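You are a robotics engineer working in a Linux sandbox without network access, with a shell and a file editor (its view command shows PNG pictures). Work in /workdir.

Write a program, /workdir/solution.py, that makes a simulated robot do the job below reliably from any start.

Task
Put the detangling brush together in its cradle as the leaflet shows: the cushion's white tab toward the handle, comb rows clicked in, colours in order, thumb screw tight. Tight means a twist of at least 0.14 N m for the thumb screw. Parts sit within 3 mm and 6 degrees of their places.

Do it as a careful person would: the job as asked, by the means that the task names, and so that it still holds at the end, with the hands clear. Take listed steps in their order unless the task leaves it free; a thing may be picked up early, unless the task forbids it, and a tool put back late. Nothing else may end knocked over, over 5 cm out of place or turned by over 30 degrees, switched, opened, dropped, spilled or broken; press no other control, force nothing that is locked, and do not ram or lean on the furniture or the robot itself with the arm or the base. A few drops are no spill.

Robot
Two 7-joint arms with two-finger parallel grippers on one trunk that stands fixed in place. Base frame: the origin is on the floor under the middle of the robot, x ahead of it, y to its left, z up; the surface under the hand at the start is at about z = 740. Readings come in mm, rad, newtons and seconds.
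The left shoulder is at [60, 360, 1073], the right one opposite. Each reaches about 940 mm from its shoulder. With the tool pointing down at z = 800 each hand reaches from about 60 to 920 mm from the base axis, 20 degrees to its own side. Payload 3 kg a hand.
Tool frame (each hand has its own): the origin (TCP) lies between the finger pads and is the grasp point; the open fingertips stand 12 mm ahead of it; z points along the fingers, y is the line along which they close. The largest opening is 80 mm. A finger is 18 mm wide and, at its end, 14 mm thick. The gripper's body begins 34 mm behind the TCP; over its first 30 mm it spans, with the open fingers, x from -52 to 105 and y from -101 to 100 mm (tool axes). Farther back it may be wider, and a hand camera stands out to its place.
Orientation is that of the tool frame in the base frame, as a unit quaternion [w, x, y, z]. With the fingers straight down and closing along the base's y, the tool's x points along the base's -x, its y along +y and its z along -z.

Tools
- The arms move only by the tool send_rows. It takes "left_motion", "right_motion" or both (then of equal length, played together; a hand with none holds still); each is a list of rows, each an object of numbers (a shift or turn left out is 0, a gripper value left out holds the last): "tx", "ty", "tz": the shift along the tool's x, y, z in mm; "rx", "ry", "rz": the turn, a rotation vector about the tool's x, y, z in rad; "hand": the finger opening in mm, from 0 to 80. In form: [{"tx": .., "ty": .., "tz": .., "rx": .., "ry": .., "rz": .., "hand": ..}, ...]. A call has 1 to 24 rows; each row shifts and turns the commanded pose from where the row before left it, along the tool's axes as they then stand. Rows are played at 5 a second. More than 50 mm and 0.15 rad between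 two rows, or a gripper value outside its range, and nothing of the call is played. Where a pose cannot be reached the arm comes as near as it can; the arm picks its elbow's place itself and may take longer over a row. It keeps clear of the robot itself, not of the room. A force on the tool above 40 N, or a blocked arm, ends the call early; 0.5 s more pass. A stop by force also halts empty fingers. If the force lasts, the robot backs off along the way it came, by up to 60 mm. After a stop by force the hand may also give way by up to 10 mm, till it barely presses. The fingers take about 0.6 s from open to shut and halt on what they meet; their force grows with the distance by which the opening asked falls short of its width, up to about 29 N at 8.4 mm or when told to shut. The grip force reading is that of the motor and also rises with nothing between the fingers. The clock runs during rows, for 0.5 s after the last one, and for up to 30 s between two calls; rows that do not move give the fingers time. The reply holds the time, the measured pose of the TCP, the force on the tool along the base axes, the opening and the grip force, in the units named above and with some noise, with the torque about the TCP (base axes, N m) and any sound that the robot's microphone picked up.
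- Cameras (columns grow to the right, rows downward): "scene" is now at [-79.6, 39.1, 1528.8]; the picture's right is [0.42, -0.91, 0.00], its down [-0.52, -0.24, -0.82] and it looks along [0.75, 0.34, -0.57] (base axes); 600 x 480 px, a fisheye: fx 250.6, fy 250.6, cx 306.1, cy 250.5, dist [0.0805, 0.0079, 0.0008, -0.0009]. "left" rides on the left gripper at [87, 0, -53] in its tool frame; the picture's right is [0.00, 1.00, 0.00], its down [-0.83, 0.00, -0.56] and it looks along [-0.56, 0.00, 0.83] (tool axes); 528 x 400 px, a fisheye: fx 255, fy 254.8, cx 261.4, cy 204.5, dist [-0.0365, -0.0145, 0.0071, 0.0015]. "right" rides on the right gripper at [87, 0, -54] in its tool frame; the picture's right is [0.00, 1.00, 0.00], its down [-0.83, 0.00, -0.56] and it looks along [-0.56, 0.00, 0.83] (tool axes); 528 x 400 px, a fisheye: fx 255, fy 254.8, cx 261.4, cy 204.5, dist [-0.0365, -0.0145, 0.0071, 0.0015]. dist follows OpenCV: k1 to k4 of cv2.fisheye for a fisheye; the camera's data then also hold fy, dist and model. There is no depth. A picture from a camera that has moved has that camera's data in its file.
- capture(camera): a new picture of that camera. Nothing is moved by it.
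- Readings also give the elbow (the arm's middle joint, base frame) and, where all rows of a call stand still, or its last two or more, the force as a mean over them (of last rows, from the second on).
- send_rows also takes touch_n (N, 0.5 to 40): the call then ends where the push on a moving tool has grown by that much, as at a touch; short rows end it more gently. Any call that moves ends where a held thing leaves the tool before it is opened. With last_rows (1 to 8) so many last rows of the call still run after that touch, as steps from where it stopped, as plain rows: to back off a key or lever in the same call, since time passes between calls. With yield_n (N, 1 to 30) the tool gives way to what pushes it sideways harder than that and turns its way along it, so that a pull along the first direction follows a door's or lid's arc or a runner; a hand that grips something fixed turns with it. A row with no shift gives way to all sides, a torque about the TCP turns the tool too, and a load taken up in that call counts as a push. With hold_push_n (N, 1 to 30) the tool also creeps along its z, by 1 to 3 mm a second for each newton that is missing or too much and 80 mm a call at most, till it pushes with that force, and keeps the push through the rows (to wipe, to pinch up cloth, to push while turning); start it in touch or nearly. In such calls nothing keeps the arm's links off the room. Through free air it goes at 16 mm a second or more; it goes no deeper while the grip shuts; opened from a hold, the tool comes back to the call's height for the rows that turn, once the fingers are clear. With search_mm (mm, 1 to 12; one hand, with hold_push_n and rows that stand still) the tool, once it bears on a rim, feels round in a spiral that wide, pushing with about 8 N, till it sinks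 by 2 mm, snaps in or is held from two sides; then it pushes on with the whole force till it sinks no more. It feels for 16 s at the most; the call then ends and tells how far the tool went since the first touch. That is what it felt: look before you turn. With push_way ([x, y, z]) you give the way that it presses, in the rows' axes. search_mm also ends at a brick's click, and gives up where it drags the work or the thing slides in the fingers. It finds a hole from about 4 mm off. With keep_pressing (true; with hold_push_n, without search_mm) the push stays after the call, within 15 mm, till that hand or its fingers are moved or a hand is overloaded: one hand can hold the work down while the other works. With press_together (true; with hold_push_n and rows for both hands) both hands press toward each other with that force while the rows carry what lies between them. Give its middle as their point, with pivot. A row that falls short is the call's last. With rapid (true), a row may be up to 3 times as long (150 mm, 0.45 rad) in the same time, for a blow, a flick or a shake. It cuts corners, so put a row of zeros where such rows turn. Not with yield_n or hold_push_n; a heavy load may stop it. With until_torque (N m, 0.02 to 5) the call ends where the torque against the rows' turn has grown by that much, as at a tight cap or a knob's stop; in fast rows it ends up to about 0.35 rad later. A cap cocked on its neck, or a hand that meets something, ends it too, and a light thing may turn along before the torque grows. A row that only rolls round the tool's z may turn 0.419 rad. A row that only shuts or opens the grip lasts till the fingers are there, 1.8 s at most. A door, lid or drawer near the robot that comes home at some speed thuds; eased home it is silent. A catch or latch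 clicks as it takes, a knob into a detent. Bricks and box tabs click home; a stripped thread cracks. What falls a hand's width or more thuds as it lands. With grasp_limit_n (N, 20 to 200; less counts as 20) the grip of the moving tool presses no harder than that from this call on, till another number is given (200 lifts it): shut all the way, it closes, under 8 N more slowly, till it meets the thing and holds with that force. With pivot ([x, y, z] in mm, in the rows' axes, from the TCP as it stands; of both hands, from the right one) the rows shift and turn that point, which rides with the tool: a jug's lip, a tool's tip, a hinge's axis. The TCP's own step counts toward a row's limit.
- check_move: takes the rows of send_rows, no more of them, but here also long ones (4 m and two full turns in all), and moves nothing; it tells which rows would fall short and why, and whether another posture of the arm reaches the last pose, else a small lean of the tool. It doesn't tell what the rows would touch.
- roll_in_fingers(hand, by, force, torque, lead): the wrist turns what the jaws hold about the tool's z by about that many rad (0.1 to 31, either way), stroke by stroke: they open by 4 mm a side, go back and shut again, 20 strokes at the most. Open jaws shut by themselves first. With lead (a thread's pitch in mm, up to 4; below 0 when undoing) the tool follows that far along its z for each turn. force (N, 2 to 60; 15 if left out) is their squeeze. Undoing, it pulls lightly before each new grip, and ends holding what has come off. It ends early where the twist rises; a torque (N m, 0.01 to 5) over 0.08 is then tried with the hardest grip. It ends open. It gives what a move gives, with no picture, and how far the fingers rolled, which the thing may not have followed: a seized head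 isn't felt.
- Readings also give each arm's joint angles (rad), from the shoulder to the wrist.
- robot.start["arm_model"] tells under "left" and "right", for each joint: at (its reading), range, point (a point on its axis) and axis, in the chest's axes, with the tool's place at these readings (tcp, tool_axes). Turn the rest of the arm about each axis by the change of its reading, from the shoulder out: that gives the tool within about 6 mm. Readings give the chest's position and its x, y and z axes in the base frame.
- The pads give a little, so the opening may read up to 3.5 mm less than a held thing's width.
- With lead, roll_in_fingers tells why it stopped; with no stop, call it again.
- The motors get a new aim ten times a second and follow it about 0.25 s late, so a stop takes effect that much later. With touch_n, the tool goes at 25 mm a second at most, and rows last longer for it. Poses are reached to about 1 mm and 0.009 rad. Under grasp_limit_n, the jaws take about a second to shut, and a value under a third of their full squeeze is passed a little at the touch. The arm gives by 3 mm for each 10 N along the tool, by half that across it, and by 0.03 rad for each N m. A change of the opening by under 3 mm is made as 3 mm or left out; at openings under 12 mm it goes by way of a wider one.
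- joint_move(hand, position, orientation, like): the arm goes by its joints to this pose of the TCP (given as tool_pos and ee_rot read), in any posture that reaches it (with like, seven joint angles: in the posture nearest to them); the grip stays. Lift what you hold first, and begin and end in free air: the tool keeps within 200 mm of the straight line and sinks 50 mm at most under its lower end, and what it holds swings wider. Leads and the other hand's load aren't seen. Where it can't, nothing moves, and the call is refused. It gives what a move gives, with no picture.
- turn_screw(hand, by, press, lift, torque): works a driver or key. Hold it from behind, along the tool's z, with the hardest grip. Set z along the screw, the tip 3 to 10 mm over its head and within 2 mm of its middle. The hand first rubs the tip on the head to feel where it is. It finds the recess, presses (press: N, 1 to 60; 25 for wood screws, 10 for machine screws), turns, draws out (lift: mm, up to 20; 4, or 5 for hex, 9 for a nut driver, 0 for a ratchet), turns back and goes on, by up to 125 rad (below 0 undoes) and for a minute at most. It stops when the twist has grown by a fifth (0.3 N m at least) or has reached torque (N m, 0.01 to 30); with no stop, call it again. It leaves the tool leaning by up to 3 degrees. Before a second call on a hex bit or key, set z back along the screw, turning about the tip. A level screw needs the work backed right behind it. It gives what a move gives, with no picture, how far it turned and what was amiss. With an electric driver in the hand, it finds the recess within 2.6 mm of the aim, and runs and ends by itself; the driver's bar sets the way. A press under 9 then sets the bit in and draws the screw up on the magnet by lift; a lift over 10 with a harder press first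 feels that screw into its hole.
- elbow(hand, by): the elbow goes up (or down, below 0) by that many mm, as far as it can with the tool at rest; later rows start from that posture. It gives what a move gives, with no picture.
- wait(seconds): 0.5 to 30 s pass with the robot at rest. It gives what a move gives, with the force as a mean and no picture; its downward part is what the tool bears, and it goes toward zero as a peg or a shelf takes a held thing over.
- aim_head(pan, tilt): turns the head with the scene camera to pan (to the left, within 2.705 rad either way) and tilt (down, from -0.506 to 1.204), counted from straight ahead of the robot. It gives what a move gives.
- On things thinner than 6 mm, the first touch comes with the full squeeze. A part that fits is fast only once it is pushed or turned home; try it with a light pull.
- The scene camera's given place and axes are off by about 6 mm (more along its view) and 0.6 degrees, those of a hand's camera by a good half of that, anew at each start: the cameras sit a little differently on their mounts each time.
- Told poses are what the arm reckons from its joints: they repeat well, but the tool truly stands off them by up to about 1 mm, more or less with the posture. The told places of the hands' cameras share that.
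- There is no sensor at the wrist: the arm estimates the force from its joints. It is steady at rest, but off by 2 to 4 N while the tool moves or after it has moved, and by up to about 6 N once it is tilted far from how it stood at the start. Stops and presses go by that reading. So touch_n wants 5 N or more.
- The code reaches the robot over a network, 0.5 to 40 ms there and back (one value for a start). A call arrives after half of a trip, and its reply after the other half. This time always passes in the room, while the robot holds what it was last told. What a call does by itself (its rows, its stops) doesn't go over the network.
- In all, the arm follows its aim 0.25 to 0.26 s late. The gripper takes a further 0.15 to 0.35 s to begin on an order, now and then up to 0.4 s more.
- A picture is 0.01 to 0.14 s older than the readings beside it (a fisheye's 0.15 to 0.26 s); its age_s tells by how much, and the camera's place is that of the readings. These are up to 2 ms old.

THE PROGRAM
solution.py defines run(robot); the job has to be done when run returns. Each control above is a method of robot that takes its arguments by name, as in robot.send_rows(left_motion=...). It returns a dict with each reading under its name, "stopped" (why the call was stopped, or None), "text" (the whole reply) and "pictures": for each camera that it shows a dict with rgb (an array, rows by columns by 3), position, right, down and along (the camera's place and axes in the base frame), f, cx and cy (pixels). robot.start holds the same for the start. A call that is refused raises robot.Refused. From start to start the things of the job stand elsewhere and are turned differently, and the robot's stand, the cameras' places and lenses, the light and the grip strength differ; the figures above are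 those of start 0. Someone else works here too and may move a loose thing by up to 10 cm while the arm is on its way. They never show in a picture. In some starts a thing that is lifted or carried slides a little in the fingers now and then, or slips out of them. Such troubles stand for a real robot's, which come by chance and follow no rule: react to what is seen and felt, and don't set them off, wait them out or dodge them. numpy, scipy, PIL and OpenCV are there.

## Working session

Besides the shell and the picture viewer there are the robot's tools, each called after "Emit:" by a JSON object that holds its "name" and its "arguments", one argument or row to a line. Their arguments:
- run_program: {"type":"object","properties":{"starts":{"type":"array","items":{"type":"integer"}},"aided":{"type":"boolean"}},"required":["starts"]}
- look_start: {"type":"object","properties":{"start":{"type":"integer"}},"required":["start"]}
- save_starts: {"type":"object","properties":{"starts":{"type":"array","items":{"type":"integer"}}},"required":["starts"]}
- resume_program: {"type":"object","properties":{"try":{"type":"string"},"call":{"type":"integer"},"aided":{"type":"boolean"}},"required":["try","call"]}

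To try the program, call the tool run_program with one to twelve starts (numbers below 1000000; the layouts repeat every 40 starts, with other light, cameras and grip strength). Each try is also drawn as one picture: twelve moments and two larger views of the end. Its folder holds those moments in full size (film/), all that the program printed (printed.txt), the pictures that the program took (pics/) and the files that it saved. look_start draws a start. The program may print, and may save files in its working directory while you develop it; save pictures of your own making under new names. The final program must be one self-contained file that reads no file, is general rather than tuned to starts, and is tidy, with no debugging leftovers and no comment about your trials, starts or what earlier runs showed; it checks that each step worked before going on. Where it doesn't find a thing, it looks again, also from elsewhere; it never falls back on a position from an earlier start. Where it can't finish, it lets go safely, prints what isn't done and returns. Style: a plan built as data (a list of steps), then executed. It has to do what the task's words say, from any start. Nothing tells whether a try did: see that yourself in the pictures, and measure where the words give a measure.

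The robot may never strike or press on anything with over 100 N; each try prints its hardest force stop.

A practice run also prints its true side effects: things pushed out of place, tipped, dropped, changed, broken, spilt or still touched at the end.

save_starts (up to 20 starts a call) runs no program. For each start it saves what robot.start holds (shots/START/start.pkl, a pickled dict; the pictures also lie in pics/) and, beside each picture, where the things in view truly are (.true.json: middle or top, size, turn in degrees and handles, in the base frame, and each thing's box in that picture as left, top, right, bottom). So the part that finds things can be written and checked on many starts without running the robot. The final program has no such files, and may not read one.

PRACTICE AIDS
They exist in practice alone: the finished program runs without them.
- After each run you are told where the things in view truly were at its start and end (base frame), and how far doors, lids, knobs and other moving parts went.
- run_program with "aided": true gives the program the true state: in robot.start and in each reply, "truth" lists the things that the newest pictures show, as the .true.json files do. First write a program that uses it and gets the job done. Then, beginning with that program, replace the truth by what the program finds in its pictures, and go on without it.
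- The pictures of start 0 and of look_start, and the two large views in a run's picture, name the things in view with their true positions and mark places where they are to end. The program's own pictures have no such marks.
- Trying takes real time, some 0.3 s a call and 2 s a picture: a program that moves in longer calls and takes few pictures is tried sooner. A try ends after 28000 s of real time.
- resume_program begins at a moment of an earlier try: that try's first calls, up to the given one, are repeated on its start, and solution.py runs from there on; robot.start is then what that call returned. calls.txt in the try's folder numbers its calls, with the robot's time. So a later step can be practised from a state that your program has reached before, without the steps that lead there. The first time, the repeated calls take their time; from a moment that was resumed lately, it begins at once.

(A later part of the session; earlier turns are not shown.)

```bash
cd /workdir && cat dev/src/g_plan*; cat dev/trace.py
```

```text
# ---------------------------------------------------------------- choosing the next move

LOW_CLUTTER, TALL_CLUTTER = 42.0, 150.0     # heights taken for things outside the kit; large ones may be tall
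MARGINS = 5.0, 3.5, 2.5, 1.5                # room on each side of a finger, the most wished for first
PITCHES = 0, 10, -10, 20, -20, 30, -30
TIP_FROM, TIP_TO = 51, -35                  # the pitches between which the hand can tip a part on the table
STEEP_YAWS = 90, 75, 105, 60, 120           # the right hand's yaws at such a pitch
TOPPLES = turn('y', -108), turn('x', 40), turn('x', -40)      # the hand's swings that right an overturned cushion
STAGE, SIDING = (-170, -130), (-150, 160)   # from the brush: where parts are turned, and where they are put aside

# A move takes a part by `grasp` (the tool's pose in the part's frame) from the pose `origin` to the pose `goal`.
Move = namedtuple('Move', 'purpose part arm grasp width margin origin goal')


class Relief:
    """A height map of the table with these things on it, in cells of a millimetre."""
    SIZE = np.array([800, 1500])

    def __init__(self, bench, things, large=LOW_CLUTTER):
        self.origin = bench.back.middle[:2] - self.SIZE / 2
        heights = np.zeros(self.SIZE, np.float32)
        np.maximum.at(heights, self.cells(bench.clutter), np.where(bench.large, large, LOW_CLUTTER))
        heights = cv2.dilate(heights, np.ones((7, 7), np.uint8))
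        behind = 6 - bench.before_leaflet(np.moveaxis(np.indices(self.SIZE), 0, -1) + self.origin)
        heights = np.maximum(heights, behind / np.tan(np.radians(LEAFLET_LEAN))).astype(np.float32) + bench.table
        for thing in things:
            points = thing.skin()
            np.maximum.at(heights, self.cells(points), points[:, 2] + 1)
        self.maps = {0: heights}

    def cells(self, points):
        return tuple(np.clip(np.round(points[..., :2] - self.origin), 0, self.SIZE - 1).astype(int).T)

    def clearance(self, points, margin):
        """The least height of these points over whatever lies within `margin` of them."""
        if margin not in self.maps:
            span = np.arange(-int(margin), int(margin) + 1)
            self.maps[margin] = cv2.dilate(self.maps[0], (np.hypot(span, span[:, None]) <= margin).astype(np.uint8))
        return float((points[:, 2] - self.maps[margin][self.cells(points)]).min())

    def room(self, tool, opening, margin):
        """How far the hand could sink from this pose."""
        return min(self.clearance(apply(tool, finger_points(opening)), margin),
                   self.clearance(apply(tool, GRIPPER_POINTS), max(margin, 8)))


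def grasp_pose(where, hold, flip, pitch):
    """The tool's pose for a hold from above on a part at `where`; None if the hold's line is too steep."""
    across = flip * where[:3, :3] @ hold.axis
    if abs(across[2]) > 0.72:
        return None
    ahead = unit(np.cross(UP, across))
    down = np.cross(ahead, across)
    rotation = np.column_stack([ahead, across, down]) @ turn('y', pitch)
    touch = rotation @ (-9 * np.clip(pitch / 40, -1, 1), 0, 12)
    lowest = max(rotation @ (side * 9, 0, 12) @ down for side in (-1, 1))
    sink = touch @ down - lowest + hold.depth
    return pose(apply(where, hold.point) + ahead * hold.lead - touch + down * sink, rotation)


class Planner:
    """Finds the move that brings one part nearer to its place, with the other things lying as they do now."""

    def __init__(self, bench, arms, part, *without):
        self.bench, self.arms, self.part, self.kind = bench, arms, part, part.kind
        self.others = bench.things(part, *without)
        self.relief = Relief(bench, self.others)

    @cached_property
    def loose_relief(self):
        return Relief(self.bench, [thing for thing in self.others if thing in self.bench.loose()])

    def grasps(self, where, holds, pitches):
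        """The ways to take the part at `where` that have reach and room, the best first, as moves with no goal."""
        options = []
        for hold, flip, pitch in product(holds, (1, -1), pitches):
            tool = grasp_pose(where, hold, flip, pitch)
            steep = pitch > max(PITCHES)
            if tool is None or steep and abs(wrap(yaw_and_lean(tool[:3, :3])[0] - STEEP_YAWS[0])) > 40:
                continue
            grasp = inverse(where) @ tool
            cost = (hold.cost + 0.25 * abs(pitch) + 0.6 * hold.width * abs(tool[2, 1])
                    + 15 * sum(near(grasp, other, 6, 15) for other in self.part.failed))
            for number, arm in enumerate(self.arms[:1] if steep else self.arms):
                if arm.reaches(tool):
                    handy = cost + 4 * number + 20 * (not arm.sees) + abs(arm.twist(tool) + 45 * arm.side) / 90
                    options += [(3 * margin - handy, Move(None, self.part, arm, grasp, hold.width, margin, where, None))
                                for margin in (MARGINS[:1] if steep else MARGINS)]
        return (move for _, move in ranked(options) if self.has_room(where, move, move.margin))

    def has_room(self, where, move, margin):
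        return self.relief.room(where @ move.grasp, move.width + 2 * move.margin, margin) > 0.5

    def fitting(self, where):
        """Straight into its seat, with the camera over the brush's handle if the part allows."""
        rest = nearest_rest(self.kind, where)
        if rest.number != self.kind.ready or rest.degrees > 12:
            return None
        homes = [self.bench.home(self.part) @ pose(rotation=twin) for twin in twins(self.kind.symmetry)]
        for move in self.grasps(where, [self.kind.hold], [self.kind.pitch]):
            goal = max(homes, key=lambda home: (home @ move.grasp)[:3, 0] @ self.bench.back.pose[:3, 0])
            tool = goal @ move.grasp
            if (tool[2, 2] < -0.7 and move.arm.sees and move.arm.reaches(tool)
                    and self.loose_relief.room(tool, move.width + 8, 3.5) > 0.5):
                return move._replace(purpose='fit', goal=goal)

    def swung(self, move, swing):
        """The part's pose on the table at its old place, after a turn of the hand about the tool's axes."""
        place = [*apply(move.origin, self.kind.shape.box.mean(0))[:2], self.bench.table]
        return resting(self.kind.shape, (move.origin @ move.grasp)[:3, :3] @ swing @ move.grasp[:3, :3].T, place)

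    def tipping(self, where):
        """A quarter turn about the line of the fingers, toward the way of lying from which it is fitted."""
        now = nearest_rest(self.kind, where)
        if now.number == self.kind.ready or now.degrees > 12:
            return None
        for move in self.grasps(where, [hold for hold in self.kind.holds if hold.cost < 15], [TIP_FROM]):
            goal = self.swung(move, turn('y', TIP_TO - TIP_FROM))
            then, tool = nearest_rest(self.kind, goal), goal @ move.grasp
            if then.degrees < 8 and then.number in {self.kind.ready, 0} - {now.number} and move.arm.reaches(tool):
                room = self.relief.room(tool, move.width + 16, move.margin)
                if room > 0.5:
                    return move._replace(purpose='tip', goal=goal)
                if room > -7 and then.number != self.kind.ready:
                    return move._replace(purpose='shift', goal=shifted(goal, UP * (1 - room)))

    def toppling(self, where):
        """For an overturned cushion with room round it: onto an edge from which it falls the right way up."""
        shape = self.kind.shape
        if shape is not CUSHION or where[2, 2] > 0.4 or self.relief.clearance(apply(where, shape.skin[0]), 45) < -3:
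            return None
        for move in self.grasps(where, self.kind.holds, (TIP_FROM, 0)):
            for goal in (self.swung(move, swing) for swing in TOPPLES):
                tool = goal @ move.grasp
                if (goal[2, 2] > 0.28 and move.arm.reaches(tool)
                        and self.relief.room(tool, move.width + 10, move.margin) > 0.5):
                    return move._replace(purpose='shift', goal=goal)

    def onward(self, where):
        return self.fitting(where) or self.tipping(where) or self.toppling(where)

    def free_poses(self, where, offset, level=True):
        """Poses on free wood near an offset from the brush, those with most room first.

        The part lies in the way that is nearest to `where` or, if it is not to be level, is only turned toward that.
        """
        wished = self.bench.back.pose[:3, 3] + [*offset, 0]
        places = (wished + lattice(np.arange(-60, 101, 20), np.arange(-160, 161, 20), 0)).reshape(-1, 3)
        free = cv2.distanceTransform((self.relief.maps[0] < self.bench.table + 1).astype(np.uint8), cv2.DIST_L2, 3)
        merits = np.minimum(free[self.relief.cells(places)], 125) - 0.15 * np.linalg.norm(places - wished, axis=1)
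        entries = [(merit, place) for merit, place in zip(merits, places) if self.bench.on_wood(place) > 50]
        if level:
            rest = nearest_rest(self.kind, where)
            rotations = [self.kind.rests[rest.number] @ rest.pose[:3, :3].T @ where[:3, :3]]
            yaws = STEEP_YAWS if self.kind.symmetry < 360 else (-90, -45, -135, 0, 180)
        else:
            rotations, yaws = [righting(self.kind, where, 25) @ where[:3, :3], where[:3, :3]], (0, 45, -45)
        poses = [resting(self.kind.shape, turn('z', yaw) @ rotation, place) for rotation in rotations
                 for _, place in distinct(entries, lambda a, b: np.linalg.norm(a[1] - b[1]) > 30, 8) for yaw in yaws]
        return [goal for goal in poses if self.relief.clearance(apply(goal, self.kind.shape.skin[0]), 8) > -1]

    def placing(self, moves, goals):
        """The first of these moves that can end at one of these poses, or a few mm over it."""
        for move, goal in ((move, goal) for move in moves for goal in goals):
            if move.arm.reaches(goal @ move.grasp):
                room = self.relief.room(goal @ move.grasp, move.width + 10, MARGINS[0])
                if room > -5:
                    return move._replace(purpose='shift', goal=shifted(goal, UP * max(0.0, 1 - room)))

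    def shifting(self, offset, holds=None):
        """To a free place, if possible one from which it can go on."""
        where = self.part.pose
        moves = list(islice(self.grasps(where, holds or self.kind.holds, PITCHES), 40))
        goals = self.free_poses(where, offset) if moves else []
        return (self.placing(moves, [goal for goal in goals if offset == STAGE and self.onward(goal)])
                or self.placing(moves, goals) or self.placing(moves, self.free_poses(where, offset, level=False)))

    def pinching(self):
        """The same by a level pinch across whatever stands out of the part, for when no usual hold has room."""
        local, skin, holds = inverse(self.part.pose), self.part.skin(), []
        for axes in (turn('z', yaw) for yaw in range(0, 180, 15)):
            points = skin @ axes
            x, y, z = points.T
            for along, tips in product(np.arange(x.min() + 3, x.max(), 5), z.max() - np.arange(2, 16, 1.5)):
                between, passed = ((np.abs(x - along) < half) & (z > tips + over) for half, over in ((8, 1.5), (11, 0)))
                width = np.ptp(y[between]) if between.any() else 0.0
                if not 5 < width < 68 or np.ptp(y[passed]) > width + 2:
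                    continue
                near_side, far_side = y[between].min(), y[between].max()
                first, second = (points[between & (np.abs(y - side) < 1)] for side in (near_side, far_side))
                skew = np.degrees(np.arccos(unit(second.mean(0) - first.mean(0))[1]))
                bite = min(first[:, 2].max() - tips, second[:, 2].max() - tips, 6)
                if skew < 25:
                    point = apply(local, axes @ (along, (near_side + far_side) / 2, tips))
                    holds.append(Hold(point, local[:3, :3] @ axes[:, 1], width, 0, 0.4 * skew - 4 * bite))
        return self.shifting(STAGE, holds)

    def dragging(self):
        """Over the table under the shut fingertips, to a place where there is room to take it."""
        where, skin = self.part.pose, self.part.skin()
        top = skin[skin[:, 2] > skin[:, 2].max() - 1.5]
        spot = apply(inverse(where), top[np.linalg.norm(top - self.part.middle, axis=1).argmin()])
        presses = [Hold(spot, turn('z', yaw) @ LEFT @ where[:3, :3], 0, 0, 0) for yaw in range(0, 180, 15)]
        presses = list(islice(self.grasps(where, presses, PITCHES), 20))
        core = skin - 1.5 * unit((skin - self.part.middle) * (1, 1, 0))     # at a pinch it may graze other things
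        for margin, length, yaw in product((3, 0), (30, 55, 80, 110, 145, 180), range(0, 360, 15)):
            steps = [turn('z', yaw) @ self.bench.back.pose[:3, 0] * by for by in range(length, 0, -5)]
            path = [shifted(where, step) for step in steps]
            if (all(self.relief.clearance(core + step, margin) > -1.5 for step in steps)
                    and self.bench.on_wood(path[0][:3, 3]) > 25
                    and any(move.margin == MARGINS[0] and self.has_room(path[0], move, 10)
                            for move in self.grasps(path[0], self.kind.holds, PITCHES[:3]))):
                for move in presses:
                    if all(move.arm.reaches(tool) and self.relief.room(tool, 0, MARGINS[-1]) > 0.5
                           for tool in (at @ move.grasp for at in path)):
                        return move._replace(purpose='drag', goal=path[0])

    def best(self):
        return self.onward(self.part.pose) or self.shifting(STAGE)


def next_move(bench, arms, part):
    """A move for the part, or one that first takes away what lies on it, on its seat or in the way."""
    def put_aside(parts, least_way=0.0):
        moves = filter(None, (Planner(bench, arms, other).shifting(SIDING) for other in parts))
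        return next((move for move in moves if gap(move.origin, move.goal)[0] >= least_way), None)

    def within(distance):
        return [other for other in sorted(distances, key=distances.get) if distances[other] < distance]

    distances = {other: part.distance(other.skin(5)).min() for other in bench.loose()
                 if other is not part and other.pose is not None}
    leaning = [other for other in within(1) if other.rest.degrees > 5]
    planner = Planner(bench, arms, part)
    return (put_aside(other for other in within(np.inf) if other in leaning or bench.on_brush(other))
            or planner.best()
            or put_aside(other for other in within(60) if Planner(bench, arms, part, other).best())
            or part.rest.degrees < 12 and planner.dragging()
            or planner.pinching()
            or planner.dragging()
            or put_aside(within(120), 100.0))


# ======== dev trace ========
import pickle, traceback, time as _time
_LOG = []
class _Recorder:
    def __init__(s, robot):
        s.robot, s.start, s.Refused, s.n, s.truth, s.t = robot, robot.start, robot.Refused, 0, {}, 0
        s.note(robot.start); _LOG.append(('start', {}, s.slim(robot.start)))
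    def note(s, r):
        for o in r.get('truth') or []: s.truth[o['name']] = o
        s.t = r.get('time_s', s.t)
    def slim(s, r):
        r = dict(r); r['text'] = '\n'.join(l for l in r.get('text', '').split('\n') if not l.startswith('truth'))
        r['pictures'] = {k: {a: b for a, b in v.items() if a != 'rgb'} for k, v in (r.get('pictures') or {}).items()}
        return r
    def __getattr__(s, name):
        def call(**a):
            s.n += 1
            r = getattr(s.robot, name)(**a); s.note(r); _LOG.append((name, a, s.slim(r)))
            extra = [l.replace('the force on the tool changed by as much as was asked','TOUCH').split('; the commanded pose')[0][:200] for l in r.get('text', '').split('\n') if l and not l.startswith(('left_', 'right_', 'time_s', 'chest', 'head pan', 'left joints', 'right joints', 'truth'))]
            if name != 'capture' and (r.get('stopped') or 'heard' in r['text'] or 'hold_push_n' in a or (name == 'roll_in_fingers' and 'rose' in r['text'])):
                h = a.get('hand') or ('left' if 'left_motion' in a else 'right')
                print(f'      #{s.n} {name}', {k: v for k, v in a.items() if 'motion' not in k and k != 'push_way'}, r[h + '_tool_pos'], 'F', r[h + '_contact_force'], 'op', r[h + '_opening'], extra)
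            return r
        return call
_R = None
def _tname(n): return {'cushion': 'brush cushion', 'frame': 'brush frame'}.get(n, n.replace(' row', ' comb row'))
def _err(p):
    t = _R.truth.get(_tname(p.name))
    if p.pose is None: return f'{p.name} LOST' + (f" true {t['centre']}" if t else '')
    return f"{p.name} {p.middle.round(1)} r{p.rest.number}/{p.rest.degrees:.0f} " + (f"ov {p.overlap(p.views[0]) or 0:.2f} sup {p.support(p.views[0]):.2f} nv{len(p.views)}" if p.views else '') + (f" err {(p.middle - t['centre']).round(1)} ttilt {t['tilt']}" if t else '')
def _wrap(cls, name, before=None, after=None):
    f = getattr(cls, name)
    def g(self, *a, **k):
        if before: print(f'#{_R.n} t{_R.t:.0f} {name}', before(self, *a, **k))
        r = f(self, *a, **k)
        if after and after(self, r, *a, **k) != 'ok': print(f'   #{_R.n} {name} ->', after(self, r, *a, **k))
        return r
    setattr(cls, name, g)
    for plan in (PLAN, RECOVERY):
        for i, st in enumerate(plan):
            if st[1] is f: plan[i] = (st[0], g, *st[2:])
_wrap(Job, 'survey', after=lambda j, r: f'table {j.bench.table:.2f} back {j.bench.back.pose[:3,3].round(1)} mounts {[a.mount[:3].round(1) for a in j.arms]}\n     ' + '\n     '.join(_err(p) for p in j.bench.loose()))
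_wrap(Job, 'inspect', after=lambda j, r, p: _err(p))
_wrap(Job, 'seek', before=lambda j, p: p.name, after=lambda j, r, p: _err(p))
_wrap(Job, 'pick', after=lambda j, r, m, w: f'op {j.arm.opening}')
_wrap(Job, 'approach', before=lambda j, m: f"{m.purpose} {m.arm.name} w{m.width} m{m.margin} lean {np.degrees(np.linalg.norm(yaw_and_lean((m.part.pose@m.grasp)[:3,:3])[1])):.0f} {_err(m.part)}", after=lambda j, r, m: 'ok' if r is not None else 'REPLAN ' + _err(m.part))
_sight = Job.sight_seat
def _sight2(j):
    g = j.held.grasp; b = j.bench.back.pose
    try: r = _sight(j)
    except Stopped: print('   sight: slid', pose_step(j.held.grasp @ inverse(g))[:3].round(1)); raise
    d = pose_step(j.held.grasp @ inverse(g))
    seat = j.bench.parts[j.held.part.kind.seat]
    print(f'   #{_R.n} sight: inhand {d[:3].round(2)} {np.degrees(d[3:]).round(1)} back {(j.bench.back.pose[:3,3]-b[:3,3])[:2].round(2)} seat {apply(inverse(j.bench.back.pose), seat.pose[:3,3])[:2].round(2)} home {(r@j.held.grasp)[:3,3].round(1)}')
    return r
Job.sight_seat = _sight2
_wrap(Bench, 'sits', after=lambda b, r, p, v: f'{r} ' + _err(p))
_wrap(Job, 'screw_gap', after=lambda j, r, p: f'{r:.1f} ' + _err(j.bench.parts['thumb screw']))
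_wrap(Job, 'enters', after=lambda j, r, t, p: 'ok' if r else f'{p} z {j.arm.tool[2,3]-t[2,3]:.1f}')
_wrap(Job, 'calibrate', after=lambda j, r, v: f'{r:.2f}')
_wrap(Job, 'tighten', before=lambda j, n: '', after=lambda j, r, n: 'tight')
_wrap(Job, 'lay_back', before=lambda j: f'op {j.arm.opening} held {j.held is not None}')
_wrap(Job, 'check', after=lambda j, r: 'checked')
def _attempt(j, words, action, *a):
    try: action(j, *a)
    except Exception as e:
        print(f'{words}: {e}')
        if not isinstance(e, (Stopped, j.robot.Refused)): print('BUG', traceback.format_exc())
        return False
    return True
Job.attempt = _attempt
_STATE = {}
_look = Arm.look
def _look2(a):
    v = _look(a); j = _JOB[0]; b = j.bench
    _STATE[_R.n] = dict(mount=a.mount.copy(), poses={k: p.pose for k, p in b.parts.items()}, fitted=[k for k, p in b.parts.items() if p.fitted],
        views={k: [getattr(w, 'n', 0) for w in p.views] for k, p in b.parts.items()}, held=j.held and (j.held.part.name, j.held.grasp, j.held.purpose), caller=traceback.extract_stack()[-3].name,
        table=b.table, leaflet=b.leaflet, clutter=b.clutter, large=b.large, wood=b.wood, truth=dict(_R.truth))
    v.n = _R.n
    return v
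Arm.look = _look2
_JOB = [None]
_init = Job.__init__
def _init2(j, r): _init(j, r); _JOB[0] = j
Job.__init__ = _init2
_LINES = []
_print = print
def print(*a, **k): _LINES.append(' '.join(map(str, a)))
_run = run
def run(robot):
    global _R
    np.set_printoptions(suppress=True, linewidth=200)
    _R = _Recorder(robot); t0 = _time.process_time()
    try: _run(_R)
    except Exception: print('CRASH', traceback.format_exc())
    trouble = [l for l in _LINES if not l.startswith(('#', ' ', 'The brush is'))]
    print(f'END calls {_R.n} t {_R.t:.0f} cpu {_time.process_time()-t0:.0f}')
    _print('TIGHT' if any('-> tight' in l for l in _LINES) else 'FAILED', len(trouble), 'troubles')
    if getattr(robot, 'replay', 0) != 1:
        pickle.dump(_LOG, open('log.pkl', 'wb')); pickle.dump(_STATE, open('state.pkl', 'wb')); open('trace.txt', 'w').write('\n'.join(_LINES) + '\n')
```

```bash
cd /workdir && cat dev/src/a_head* dev/src/c_parts* dev/src/e_arm*
```

```text
"""Assemble the detangling brush in its cradle with two arms and their hand cameras.

Block models of the kit are fitted to the cameras' pictures. For each part a planner picks the next move (put it
into its seat, tip it upright, or make room for it), and the part is looked at again before every move.
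PLAN, at the end of the file, lists the steps of the job.

Lengths are in mm and angles in rad unless a name says degrees. A pose is a 4x4 matrix.
"""
from collections import namedtuple
from functools import cached_property, lru_cache
from itertools import islice, product

import cv2
import numpy as np
from scipy import ndimage
from scipy.spatial.transform import Rotation

# ---------------------------------------------------------------- poses

LEVEL = np.eye(3)
AHEAD, LEFT, UP = LEVEL


def turn(axis, degrees):
    """Rotation matrix about a named axis."""
    return Rotation.from_euler(axis, degrees, degrees=True).as_matrix()


def pose(position=(0, 0, 0), rotation=None):
    matrix = np.eye(4)
    matrix[:3, 3] = position
    if rotation is not None:
        matrix[:3, :3] = rotation
    return matrix


def inverse(matrix):
    return pose(-matrix[:3, :3].T @ matrix[:3, 3], matrix[:3, :3].T)


def apply(matrix, points):
    return np.asarray(points, float) @ matrix[:3, :3].T + matrix[:3, 3]


def small_pose(step):
    """Pose from three shifts and a rotation vector."""
    return pose(step[:3], Rotation.from_rotvec(step[3:6]).as_matrix())


def pose_step(matrix):
    return np.concatenate([matrix[:3, 3], Rotation.from_matrix(matrix[:3, :3]).as_rotvec()])


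def shifted(matrix, shift):
    return pose(matrix[:3, 3] + shift, matrix[:3, :3])


def nudged(matrix, step, axes):
    """The pose shifted, and turned about its own origin, along these axes."""
    return pose(matrix[:3, 3] + axes @ step[:3], Rotation.from_rotvec(axes @ step[3:6]).as_matrix() @ matrix[:3, :3])


def gap(a, b):
    """Distance and angle in degrees between two poses."""
    angle = Rotation.from_matrix(a[:3, :3].T @ b[:3, :3]).magnitude()
    return float(np.linalg.norm(a[:3, 3] - b[:3, 3])), float(np.degrees(angle))


def near(a, b, distance, degrees):
    return bool((np.array(gap(a, b)) < (distance, degrees)).all())


def lattice(xs, ys, z):
    """A level grid of points."""
    return np.stack(np.meshgrid(xs, ys, [z], indexing='ij'), -1)[:, :, 0].astype(float)


def unit(vectors):
    return vectors / np.maximum(np.linalg.norm(vectors, axis=-1, keepdims=True), 1e-9)


def heading(vector):
    """Direction of a vector in the table's plane, in degrees."""
    return float(np.degrees(np.arctan2(vector[1], vector[0])))


def wrap(degrees):
    return (degrees + 180.0) % 360.0 - 180.0


# ---------------------------------------------------------------- the kit
# The brush's frame has its origin on the table under the middle of the pocket, and x toward the handle.

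TABLE_HEIGHT = 740.0        # roughly; it is measured at the start
ROW_COLOURS = ['red', 'orange', 'yellow', 'green', 'blue']      # from the tip toward the handle
RIM_HEIGHT, POCKET_FLOOR, CUSHION_HEIGHT, FRAME_HEIGHT = 22.0, 17.0, 12.0, 8.0
SLOT_PITCH, SCREW_HOLE, HOLDER_HEIGHT = 16.0, 64.0, 17.5
THREAD_LENGTH, THREAD_PITCH = 6.0, 1.0

BACK = Shape([
    Block((0, 0), (103.4, 55.4), (9, RIM_HEIGHT), 10, 'purple'),
    Block((68, 0), (36, 23.6), (9, RIM_HEIGHT), 0, 'purple'),
    Block((117.3, 0), (94.6, 23.2), (9, RIM_HEIGHT), 10, 'purple'),
    Block((0, 0), (88, 46), (POCKET_FLOOR, RIM_HEIGHT), 0, 'purple', cut=True),
    Block((44, 0), (10, 17.2), (POCKET_FLOOR + 2, RIM_HEIGHT), 0, 'purple', cut=True),
    Block((SCREW_HOLE, 0), (5.1, 5.1), (10, RIM_HEIGHT), 2.55, 'purple', cut=True),
], 2.5)
CRADLE = Shape([Block((27, 0), (196, 87.6), (0, 7.8), 0, 'brown'), Block((-56, 0), (7, 31), (1, 17), 0, 'brown')]
               + [Block((x, side * y), size, (1, top), 0, 'brown') for side in (-1, 1)
                  for x, y, size, top in ((-28, 33, (17, 8), 17), (28, 33, (17, 8), 17), (56, 22, (7, 11), 17),
                                          (105, 17, (19, 8), 17), (80, 34, (7, 7), 10))], 3.0)
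RACK = Shape([Block((0, 0), (183.6, 51.8), (0, 3.8), 0, 'brown')]
             + [Block((36 * slot + side * 6.2, 0), (4, 29.6), (1, 11), 0, 'brown')
                for slot in range(-2, 3) for side in (-1, 1)], 3.0)
HOLDER = Shape([Block((0, 0), (26, 26), (0, HOLDER_HEIGHT), 13, 'brown'),
                Block((0, 0), (6, 6), (1, HOLDER_HEIGHT), 3, 'brown', cut=True)], 1.5)
CUSHION, CUSHION_GRIPPED = (         # the fingers squash its rubber a little
    Shape([Block((0, 0), (87, 45 * squash), (0, 4.9), 0, 'black'),
           Block((0, 0), (82.2, 41 * squash), (1, CUSHION_HEIGHT), 0, 'black'),
           Block((45.4, 0), (6, 14.4), (2.4, 5.2), 0, 'white'),
           Block((39.4, 0), (4.4, 14.6), (10, CUSHION_HEIGHT + 0.3), 0, 'white')]
          + [Block((SLOT_PITCH * slot, 0), (7.5, 33 * squash), (3, CUSHION_HEIGHT), 0, 'black', cut=True)
             for slot in range(-2, 3)]) for squash in (1.0, 0.96))
FRAME = Shape([Block((0, 0), (104, 56), (0, FRAME_HEIGHT), 10.5, 'white'),
               Block((62, 0), (30, 22), (0, FRAME_HEIGHT), 0, 'white'),
               Block((0, 0), (83.4, 42), (0, FRAME_HEIGHT), 0, 'white', cut=True),
               Block((SCREW_HOLE, 0), (6.4, 6.4), (0, FRAME_HEIGHT), 3.2, 'white', cut=True)])
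# A comb row stands on its foot at z = 0; the screw's origin is under its knob, the shank points down.
ROWS = {colour: Shape([Block((0, 0), (6.4, 31.6), (0, 10), 0, colour),
                       Block((0, 0), (8.2, 36.5), (9, 16.5), 0, colour)]
                      + [Block((0, 6.6 * (tooth - 2.5)), (3.9, 3.9), (15.5, 32.5), 1.95, colour, taper=0.65)
                         for tooth in range(6)], 1.6) for colour in ROW_COLOURS}
SCREW, SCREW_GRIPPED = (             # the hand's shadow changes its colours
    Shape([Block((0, 0), (21.2, 21.2), (0, 12), 10.6, knob), Block((0, 0), (4.6, 4.6), (-15.5, 1), 2.3, shank)], 1.3)
    for knob, shank in (('pink', 'steel'), ('shaded pink', 'shaded steel')))

# A hold: the point between the pads and the line along which they close (part's frame), the part's width there,
# how far the fingertips reach below the point, a cost for being a worse hold, and a shift toward the camera's side.
Hold = namedtuple('Hold', 'point axis width depth cost lead', defaults=(0.0,))
ROW_HOLDS = ([Hold((0, 0, 12.75 + aside), LEFT, 36.5, depth, 0.8 * abs(aside) + cost)
              for aside in (0, 4, -4, 7.5, -7.5) for depth, cost in ((2.8, 0), (0.9, 7), (-0.6, 14))]
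             + [Hold((0, aside, 16.25), UP, 32.5, 2.8, 8 + 0.5 * abs(aside)) for aside in (0, 6, -6, 11, -11)]
             + [Hold((0, aside, height), AHEAD, width, 2.8, 16 + 0.3 * abs(aside))
                for aside in (0, 12, -12) for height, width in ((12.75, 8.2), (3, 6.4), (26, 3.4))])
CUSHION_HOLDS = ([Hold((aside, 0, height), LEFT, width, depth, cost + 0.3 * abs(aside))
                  for height, width, depth, cost in ((8.5, 41, 1.5, 5), (8.5, 41, -1, 20), (2.45, 45, 6, 0),
                                                     (2.45, 45, 2.5, 9))
                  for aside in (0, 15, -15, 28, -28)]
                 + [Hold((0, side * 15, 6), UP, CUSHION_HEIGHT, 2, 10) for side in (-1, 1)]
                 + [Hold((aside, side, 6), turn('x', -side * roll) @ LEFT, 43, depth, 15 + 0.3 * abs(aside))
                    for roll, depth in ((12, 0.5), (16, 2.5), (22, 5)) for side in (-1, 1) for aside in (0, 25, -25)])
FRAME_HOLDS = ([Hold((aside, 0, 4), LEFT, 56, 2, 0.2 * abs(aside - 5)) for aside in (5, 28, -15, -30)]
               + [Hold((66, 0, 4), LEFT, 22, 2, 12)]
               + [Hold((-46.85, aside, 4), AHEAD, 10.3, 2, 16) for aside in (0, 10, -10)]
               + [Hold((along, side * aside, 4), UP, FRAME_HEIGHT, 2, 14)
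                  for along, aside in ((67, 0), (47, 18), (-47, 18), (0, 23)) for side in (-1, 1)]
               + [Hold((aside, side * 24.5, 4), LEFT, 7, 2, 16) for aside in (0, 20, -20) for side in (-1, 1)])
SCREW_HOLDS = ([Hold((0, 0, 6 + aside), turn('z', yaw) @ LEFT, 21.2, depth, abs(aside) + cost)
                for yaw in (0, 45, 90, 135) for aside in (0, 5, -5) for depth, cost in ((7, 0), (4, 3), (2.5, 9))]
               + [Hold((0, 0, 6), UP, 12, -4.2, 10), Hold((0, 0, -1.75), UP, 27.5, 5, 15)])

# A kind of part: its shape, the ways it can lie (the usual one first), the degrees about its z after which it
# looks the same, its holds, and its shape in the fingers if that differs. Then, how it is fitted: from which way
# of lying, by which hold and at which pitch of the fingers; the thing it goes into, its pose there, how deep it
# enters, the push, whether it clicks, and the shifts along and across the brush at which it is tried in its seat.
Kind = namedtuple('Kind', 'shape rests symmetry holds gripped ready hold pitch seat home entry push clicks probes',
                  defaults=((LEVEL,), 360, (), None, 0, None, 0, None, None, 0.0, 0.0, False, ((0, 0),)))
ON_SIDE = turn('y', 90)
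ALL_ROUND = (0, 0), (1, 0), (-1, 0), (0, 1), (0, -1), (1, 1), (-1, -1), (1, -1), (-1, 1), (2, 0), (-2, 0), (0, 0)
LENGTHWISE = (1, 0), (2.5, 0), (-0.5, 0), (1, 0)
KIT = {
    'brush back': Kind(BACK), 'rack': Kind(RACK), 'holder': Kind(HOLDER),
    'cushion': Kind(CUSHION, (LEVEL, turn('x', 180)), 360, CUSHION_HOLDS, CUSHION_GRIPPED, hold=CUSHION_HOLDS[0],
                    seat='brush back', home=pose([0, 0, POCKET_FLOOR]), entry=5.0, push=10.0, probes=ALL_ROUND),
    **{colour + ' row': Kind(ROWS[colour], (ON_SIDE, LEVEL, turn('x', 90)), 180, ROW_HOLDS,
                             ready=1, hold=Hold((0, 0, 12.75), LEFT, 36.5, 1.5, 0, 2.5), seat='cushion',
                             home=pose([SLOT_PITCH * (slot - 2), 0, 3]), entry=9.0, push=24.0, clicks=True)
       for slot, colour in enumerate(ROW_COLOURS)},
    'frame': Kind(FRAME, holds=FRAME_HOLDS, hold=FRAME_HOLDS[0], probes=ALL_ROUND,
                  seat='cushion', home=pose([0, 0, RIM_HEIGHT - POCKET_FLOOR]), entry=7.0, push=10.0),
    'thumb screw': Kind(SCREW, (ON_SIDE, turn('y', 180)), 3, SCREW_HOLDS, SCREW_GRIPPED,
                        hold=Hold((0, 0, 7), LEFT, 21.2, 5.5, 0), pitch=55, seat='frame', probes=LENGTHWISE,
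                        home=pose([SCREW_HOLE, 0, FRAME_HEIGHT + THREAD_LENGTH]), entry=9.5, push=6.0),
}


@lru_cache
def twins(symmetry):
    """The turns about its z that leave a part looking the same."""
    return np.array([turn('z', yaw) for yaw in range(0, 360, symmetry)])


def nearest_twin(kind, where, other):
    """Of the poses in which a part looks as it does at `where`, the one that is turned most like `other`."""
    turns = twins(kind.symmetry)
    return where @ pose(rotation=turns[(turns * (where[:3, :3].T @ other[:3, :3])).sum((1, 2)).argmax()])


Rest = namedtuple('Rest', 'number degrees pose')


def nearest_rest(kind, where):
    """The way of lying that a pose is nearest to, how far it is off, and its twin that the rest describes."""
    turns = twins(kind.symmetry)
    agreement = np.array([rest[2] @ turns @ where[2, :3] for rest in kind.rests])
    number, twin = np.unravel_index(agreement.argmax(), agreement.shape)
    return Rest(int(number), np.degrees(np.arccos(min(agreement.max(), 1.0))), where @ pose(rotation=turns[twin].T))


def righting(kind, where, degrees=180.0):
    """The turn, of so many degrees at most, that takes a part toward the nearest way of lying."""
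    rest = nearest_rest(kind, where)
    lean = Rotation.align_vectors([UP], [rest.pose[:3, :3] @ kind.rests[rest.number][2]])[0].as_rotvec()
    return Rotation.from_rotvec(lean * degrees / max(degrees, rest.degrees)).as_matrix()


def laid_flat(kind, where, surface):
    """The pose that a part would settle into on a level surface."""
    rotation = righting(kind, where) @ nearest_rest(kind, where).pose[:3, :3]
    return resting(kind.shape, rotation, [*apply(where, kind.shape.box.mean(0))[:2], surface])

# ---------------------------------------------------------------- arms

DOWN = np.diag([-1.0, 1.0, -1.0])       # fingers straight down, camera toward the robot
ROW_SHIFT, ROW_TURN, ROWS_PER_CALL = 45.0, 0.14, 24
ROW_KEYS = 'tx', 'ty', 'tz', 'rx', 'ry', 'rz'
REST = [{'tx': 0.0}]


def upright(position, yaw, tilt=0.0):
    """Tool pose with the fingers down; `tilt` leans it about its y so that the camera rises."""
    return pose(position, turn('z', yaw) @ DOWN @ turn('y', tilt))


def yaw_and_lean(rotation):
    """A tool orientation as a yaw in degrees followed by a lean (rotation vector, base axes)."""
    axis = np.cross(-UP, rotation[:, 2])
    lean = unit(axis) * np.arctan2(np.linalg.norm(axis), -rotation[2, 2])
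    return heading(Rotation.from_rotvec(-lean).apply(-rotation[:, 0])), lean


class Stopped(Exception):
    """A step did not work out; the text says what was seen or felt."""


class Arm:
    """One arm with its gripper and camera."""

    def __init__(self, robot, name, readings):
        self.robot, self.name, self.readings = robot, name, readings
        self.side = 1 if name == 'left' else -1
        self.shoulder = np.array(robot.start['chest position']) + robot.start['arm_model'][name]['point'][0]
        self.mount, self.sees = np.zeros(6), True       # its camera's correction, and whether its pictures are usable
        self.aim, self.doubt = self.tool, 1.0
        self.clicks = 0     # how many snaps have been heard, less the pops of what came out again

    @property
    def tool(self):
        w, x, y, z = self.readings[self.name + '_ee_rot']
        return pose(self.readings[self.name + '_tool_pos'], Rotation.from_quat([x, y, z, w]).as_matrix())

    @property
    def opening(self):
        return self.readings[self.name + '_opening']

    @property
    def downward(self):
        """The way down, in the tool's axes."""
        return list(map(float, -self.aim[2, :3]))

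    def call(self, control, **arguments):
        """A control after which the commanded pose is taken from the readings."""
        reply = getattr(self.robot, control)(**arguments)
        self.readings.update(reply)
        self.aim, self.doubt = self.tool, 1.0
        sounds = ' '.join(line for line in reply['text'].splitlines() if line.startswith('heard'))
        self.clicks += sounds.count('snap') - sounds.count('pop')
        return reply

    def send(self, rows, **options):
        """Play rows in as many calls as they need; the last reply is returned.

        The joints move in steps, so the tool stands a little off its commanded pose. That pose is
        therefore followed through the rows and drawn only gradually toward the readings.
        """
        for start in range(0, len(rows), ROWS_PER_CALL):
            batch, aim, doubt = rows[start:start + ROWS_PER_CALL], self.aim, self.doubt
            for row in batch:
                aim = aim @ small_pose([row.get(key, 0.0) for key in ROW_KEYS])
            doubt += (gap(aim, self.aim)[0] / 300) ** 2
            reply = self.call('send_rows', **{self.name + '_motion': batch}, **options)
            if reply['stopped'] or 'hold_push_n' in options:
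                break
            if not near(aim, self.tool, 2.5, 2.5):      # the arm may still be on its way
                self.call('send_rows', **{self.name + '_motion': REST * 3})
            if near(aim, self.tool, 2.5, 2.5):
                gain = doubt / (doubt + 1)
                self.aim, self.doubt = aim @ small_pose(gain * pose_step(inverse(aim) @ self.tool)), gain
        return reply

    def twist(self, tool):
        """The wrist's turn from the arm's plane in degrees, on the side on which the joint allows it."""
        offset = yaw_and_lean(tool[:3, :3])[0] - heading(tool[:3, 3] - self.shoulder)
        return wrap(offset + 45 * self.side) - 45 * self.side

    def reaches(self, tool, spare=6.0):
        """Whether a pose lies well within the arm's stretch and the wrist's turn."""
        flange = tool[:3, 3] - 207 * tool[:3, 2] - self.shoulder
        along = flange @ tool[:3, 2]
        stretch = np.hypot(along, np.sqrt(max(flange @ flange - along ** 2, 0)) - 88)
        lean = np.degrees(np.linalg.norm(yaw_and_lean(tool[:3, :3])[1]))
        return stretch < 719 - spare and abs(self.twist(tool) + 45 * self.side) < 149 - lean

    def path(self, start, goal, step):
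        """Poses along a straight line from `start` on, with the wrist turning the way its joint allows."""
        leans = [yaw_and_lean(end[:3, :3])[1] for end in (start, goal)]
        yaws = [self.twist(end) + heading(end[:3, 3] - self.shoulder) for end in (start, goal)]
        swing = np.hypot(np.radians(yaws[1] - yaws[0]), np.linalg.norm(leans[1] - leans[0]))
        count = int(max(1, np.ceil(gap(start, goal)[0] / step), np.ceil(1.1 * swing / ROW_TURN)))
        return [pose(start[:3, 3] + share * (goal[:3, 3] - start[:3, 3]),
                     Rotation.from_rotvec(leans[0] + share * (leans[1] - leans[0])).as_matrix()
                     @ turn('z', yaws[0] + share * (yaws[1] - yaws[0])) @ DOWN)
                for share in np.linspace(0, 1, count + 1)]

    def move(self, goal, opening=None, step=ROW_SHIFT, rest=0, **options):
        """Go to a tool pose on a straight line."""
        path = self.path(self.aim, goal, step)
        rows = [dict(zip(ROW_KEYS, map(float, pose_step(inverse(last) @ here)))) for last, here in zip(path, path[1:])]
        if opening is not None:
            rows[0]['hand'] = float(opening)
        return self.send(rows + REST * rest, **options)

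    def go(self, goal, **options):
        """A move that is to meet nothing."""
        stopped = self.move(goal, **options)['stopped']
        if stopped:
            raise Stopped(f'the {self.name} arm was stopped: {stopped}')

    def unwind(self, goal):
        """Go to a pose in free air by the joints, into the posture that is most like the one at the start."""
        x, y, z, w = map(float, Rotation.from_matrix(goal[:3, :3]).as_quat())
        self.call('joint_move', hand=self.name, position=goal[:3, 3].tolist(), orientation=[w, x, y, z],
                  like=list(map(float, self.robot.start[self.name + '_joint angles'])))

    def grip(self, opening, **options):
        return self.send([{'hand': float(opening)}] + REST * 2, **options)

    def look(self):
        picture = self.robot.capture(camera=self.name)['pictures'][self.name]
        return View(picture, self.tool, self.opening, self.mount)
```

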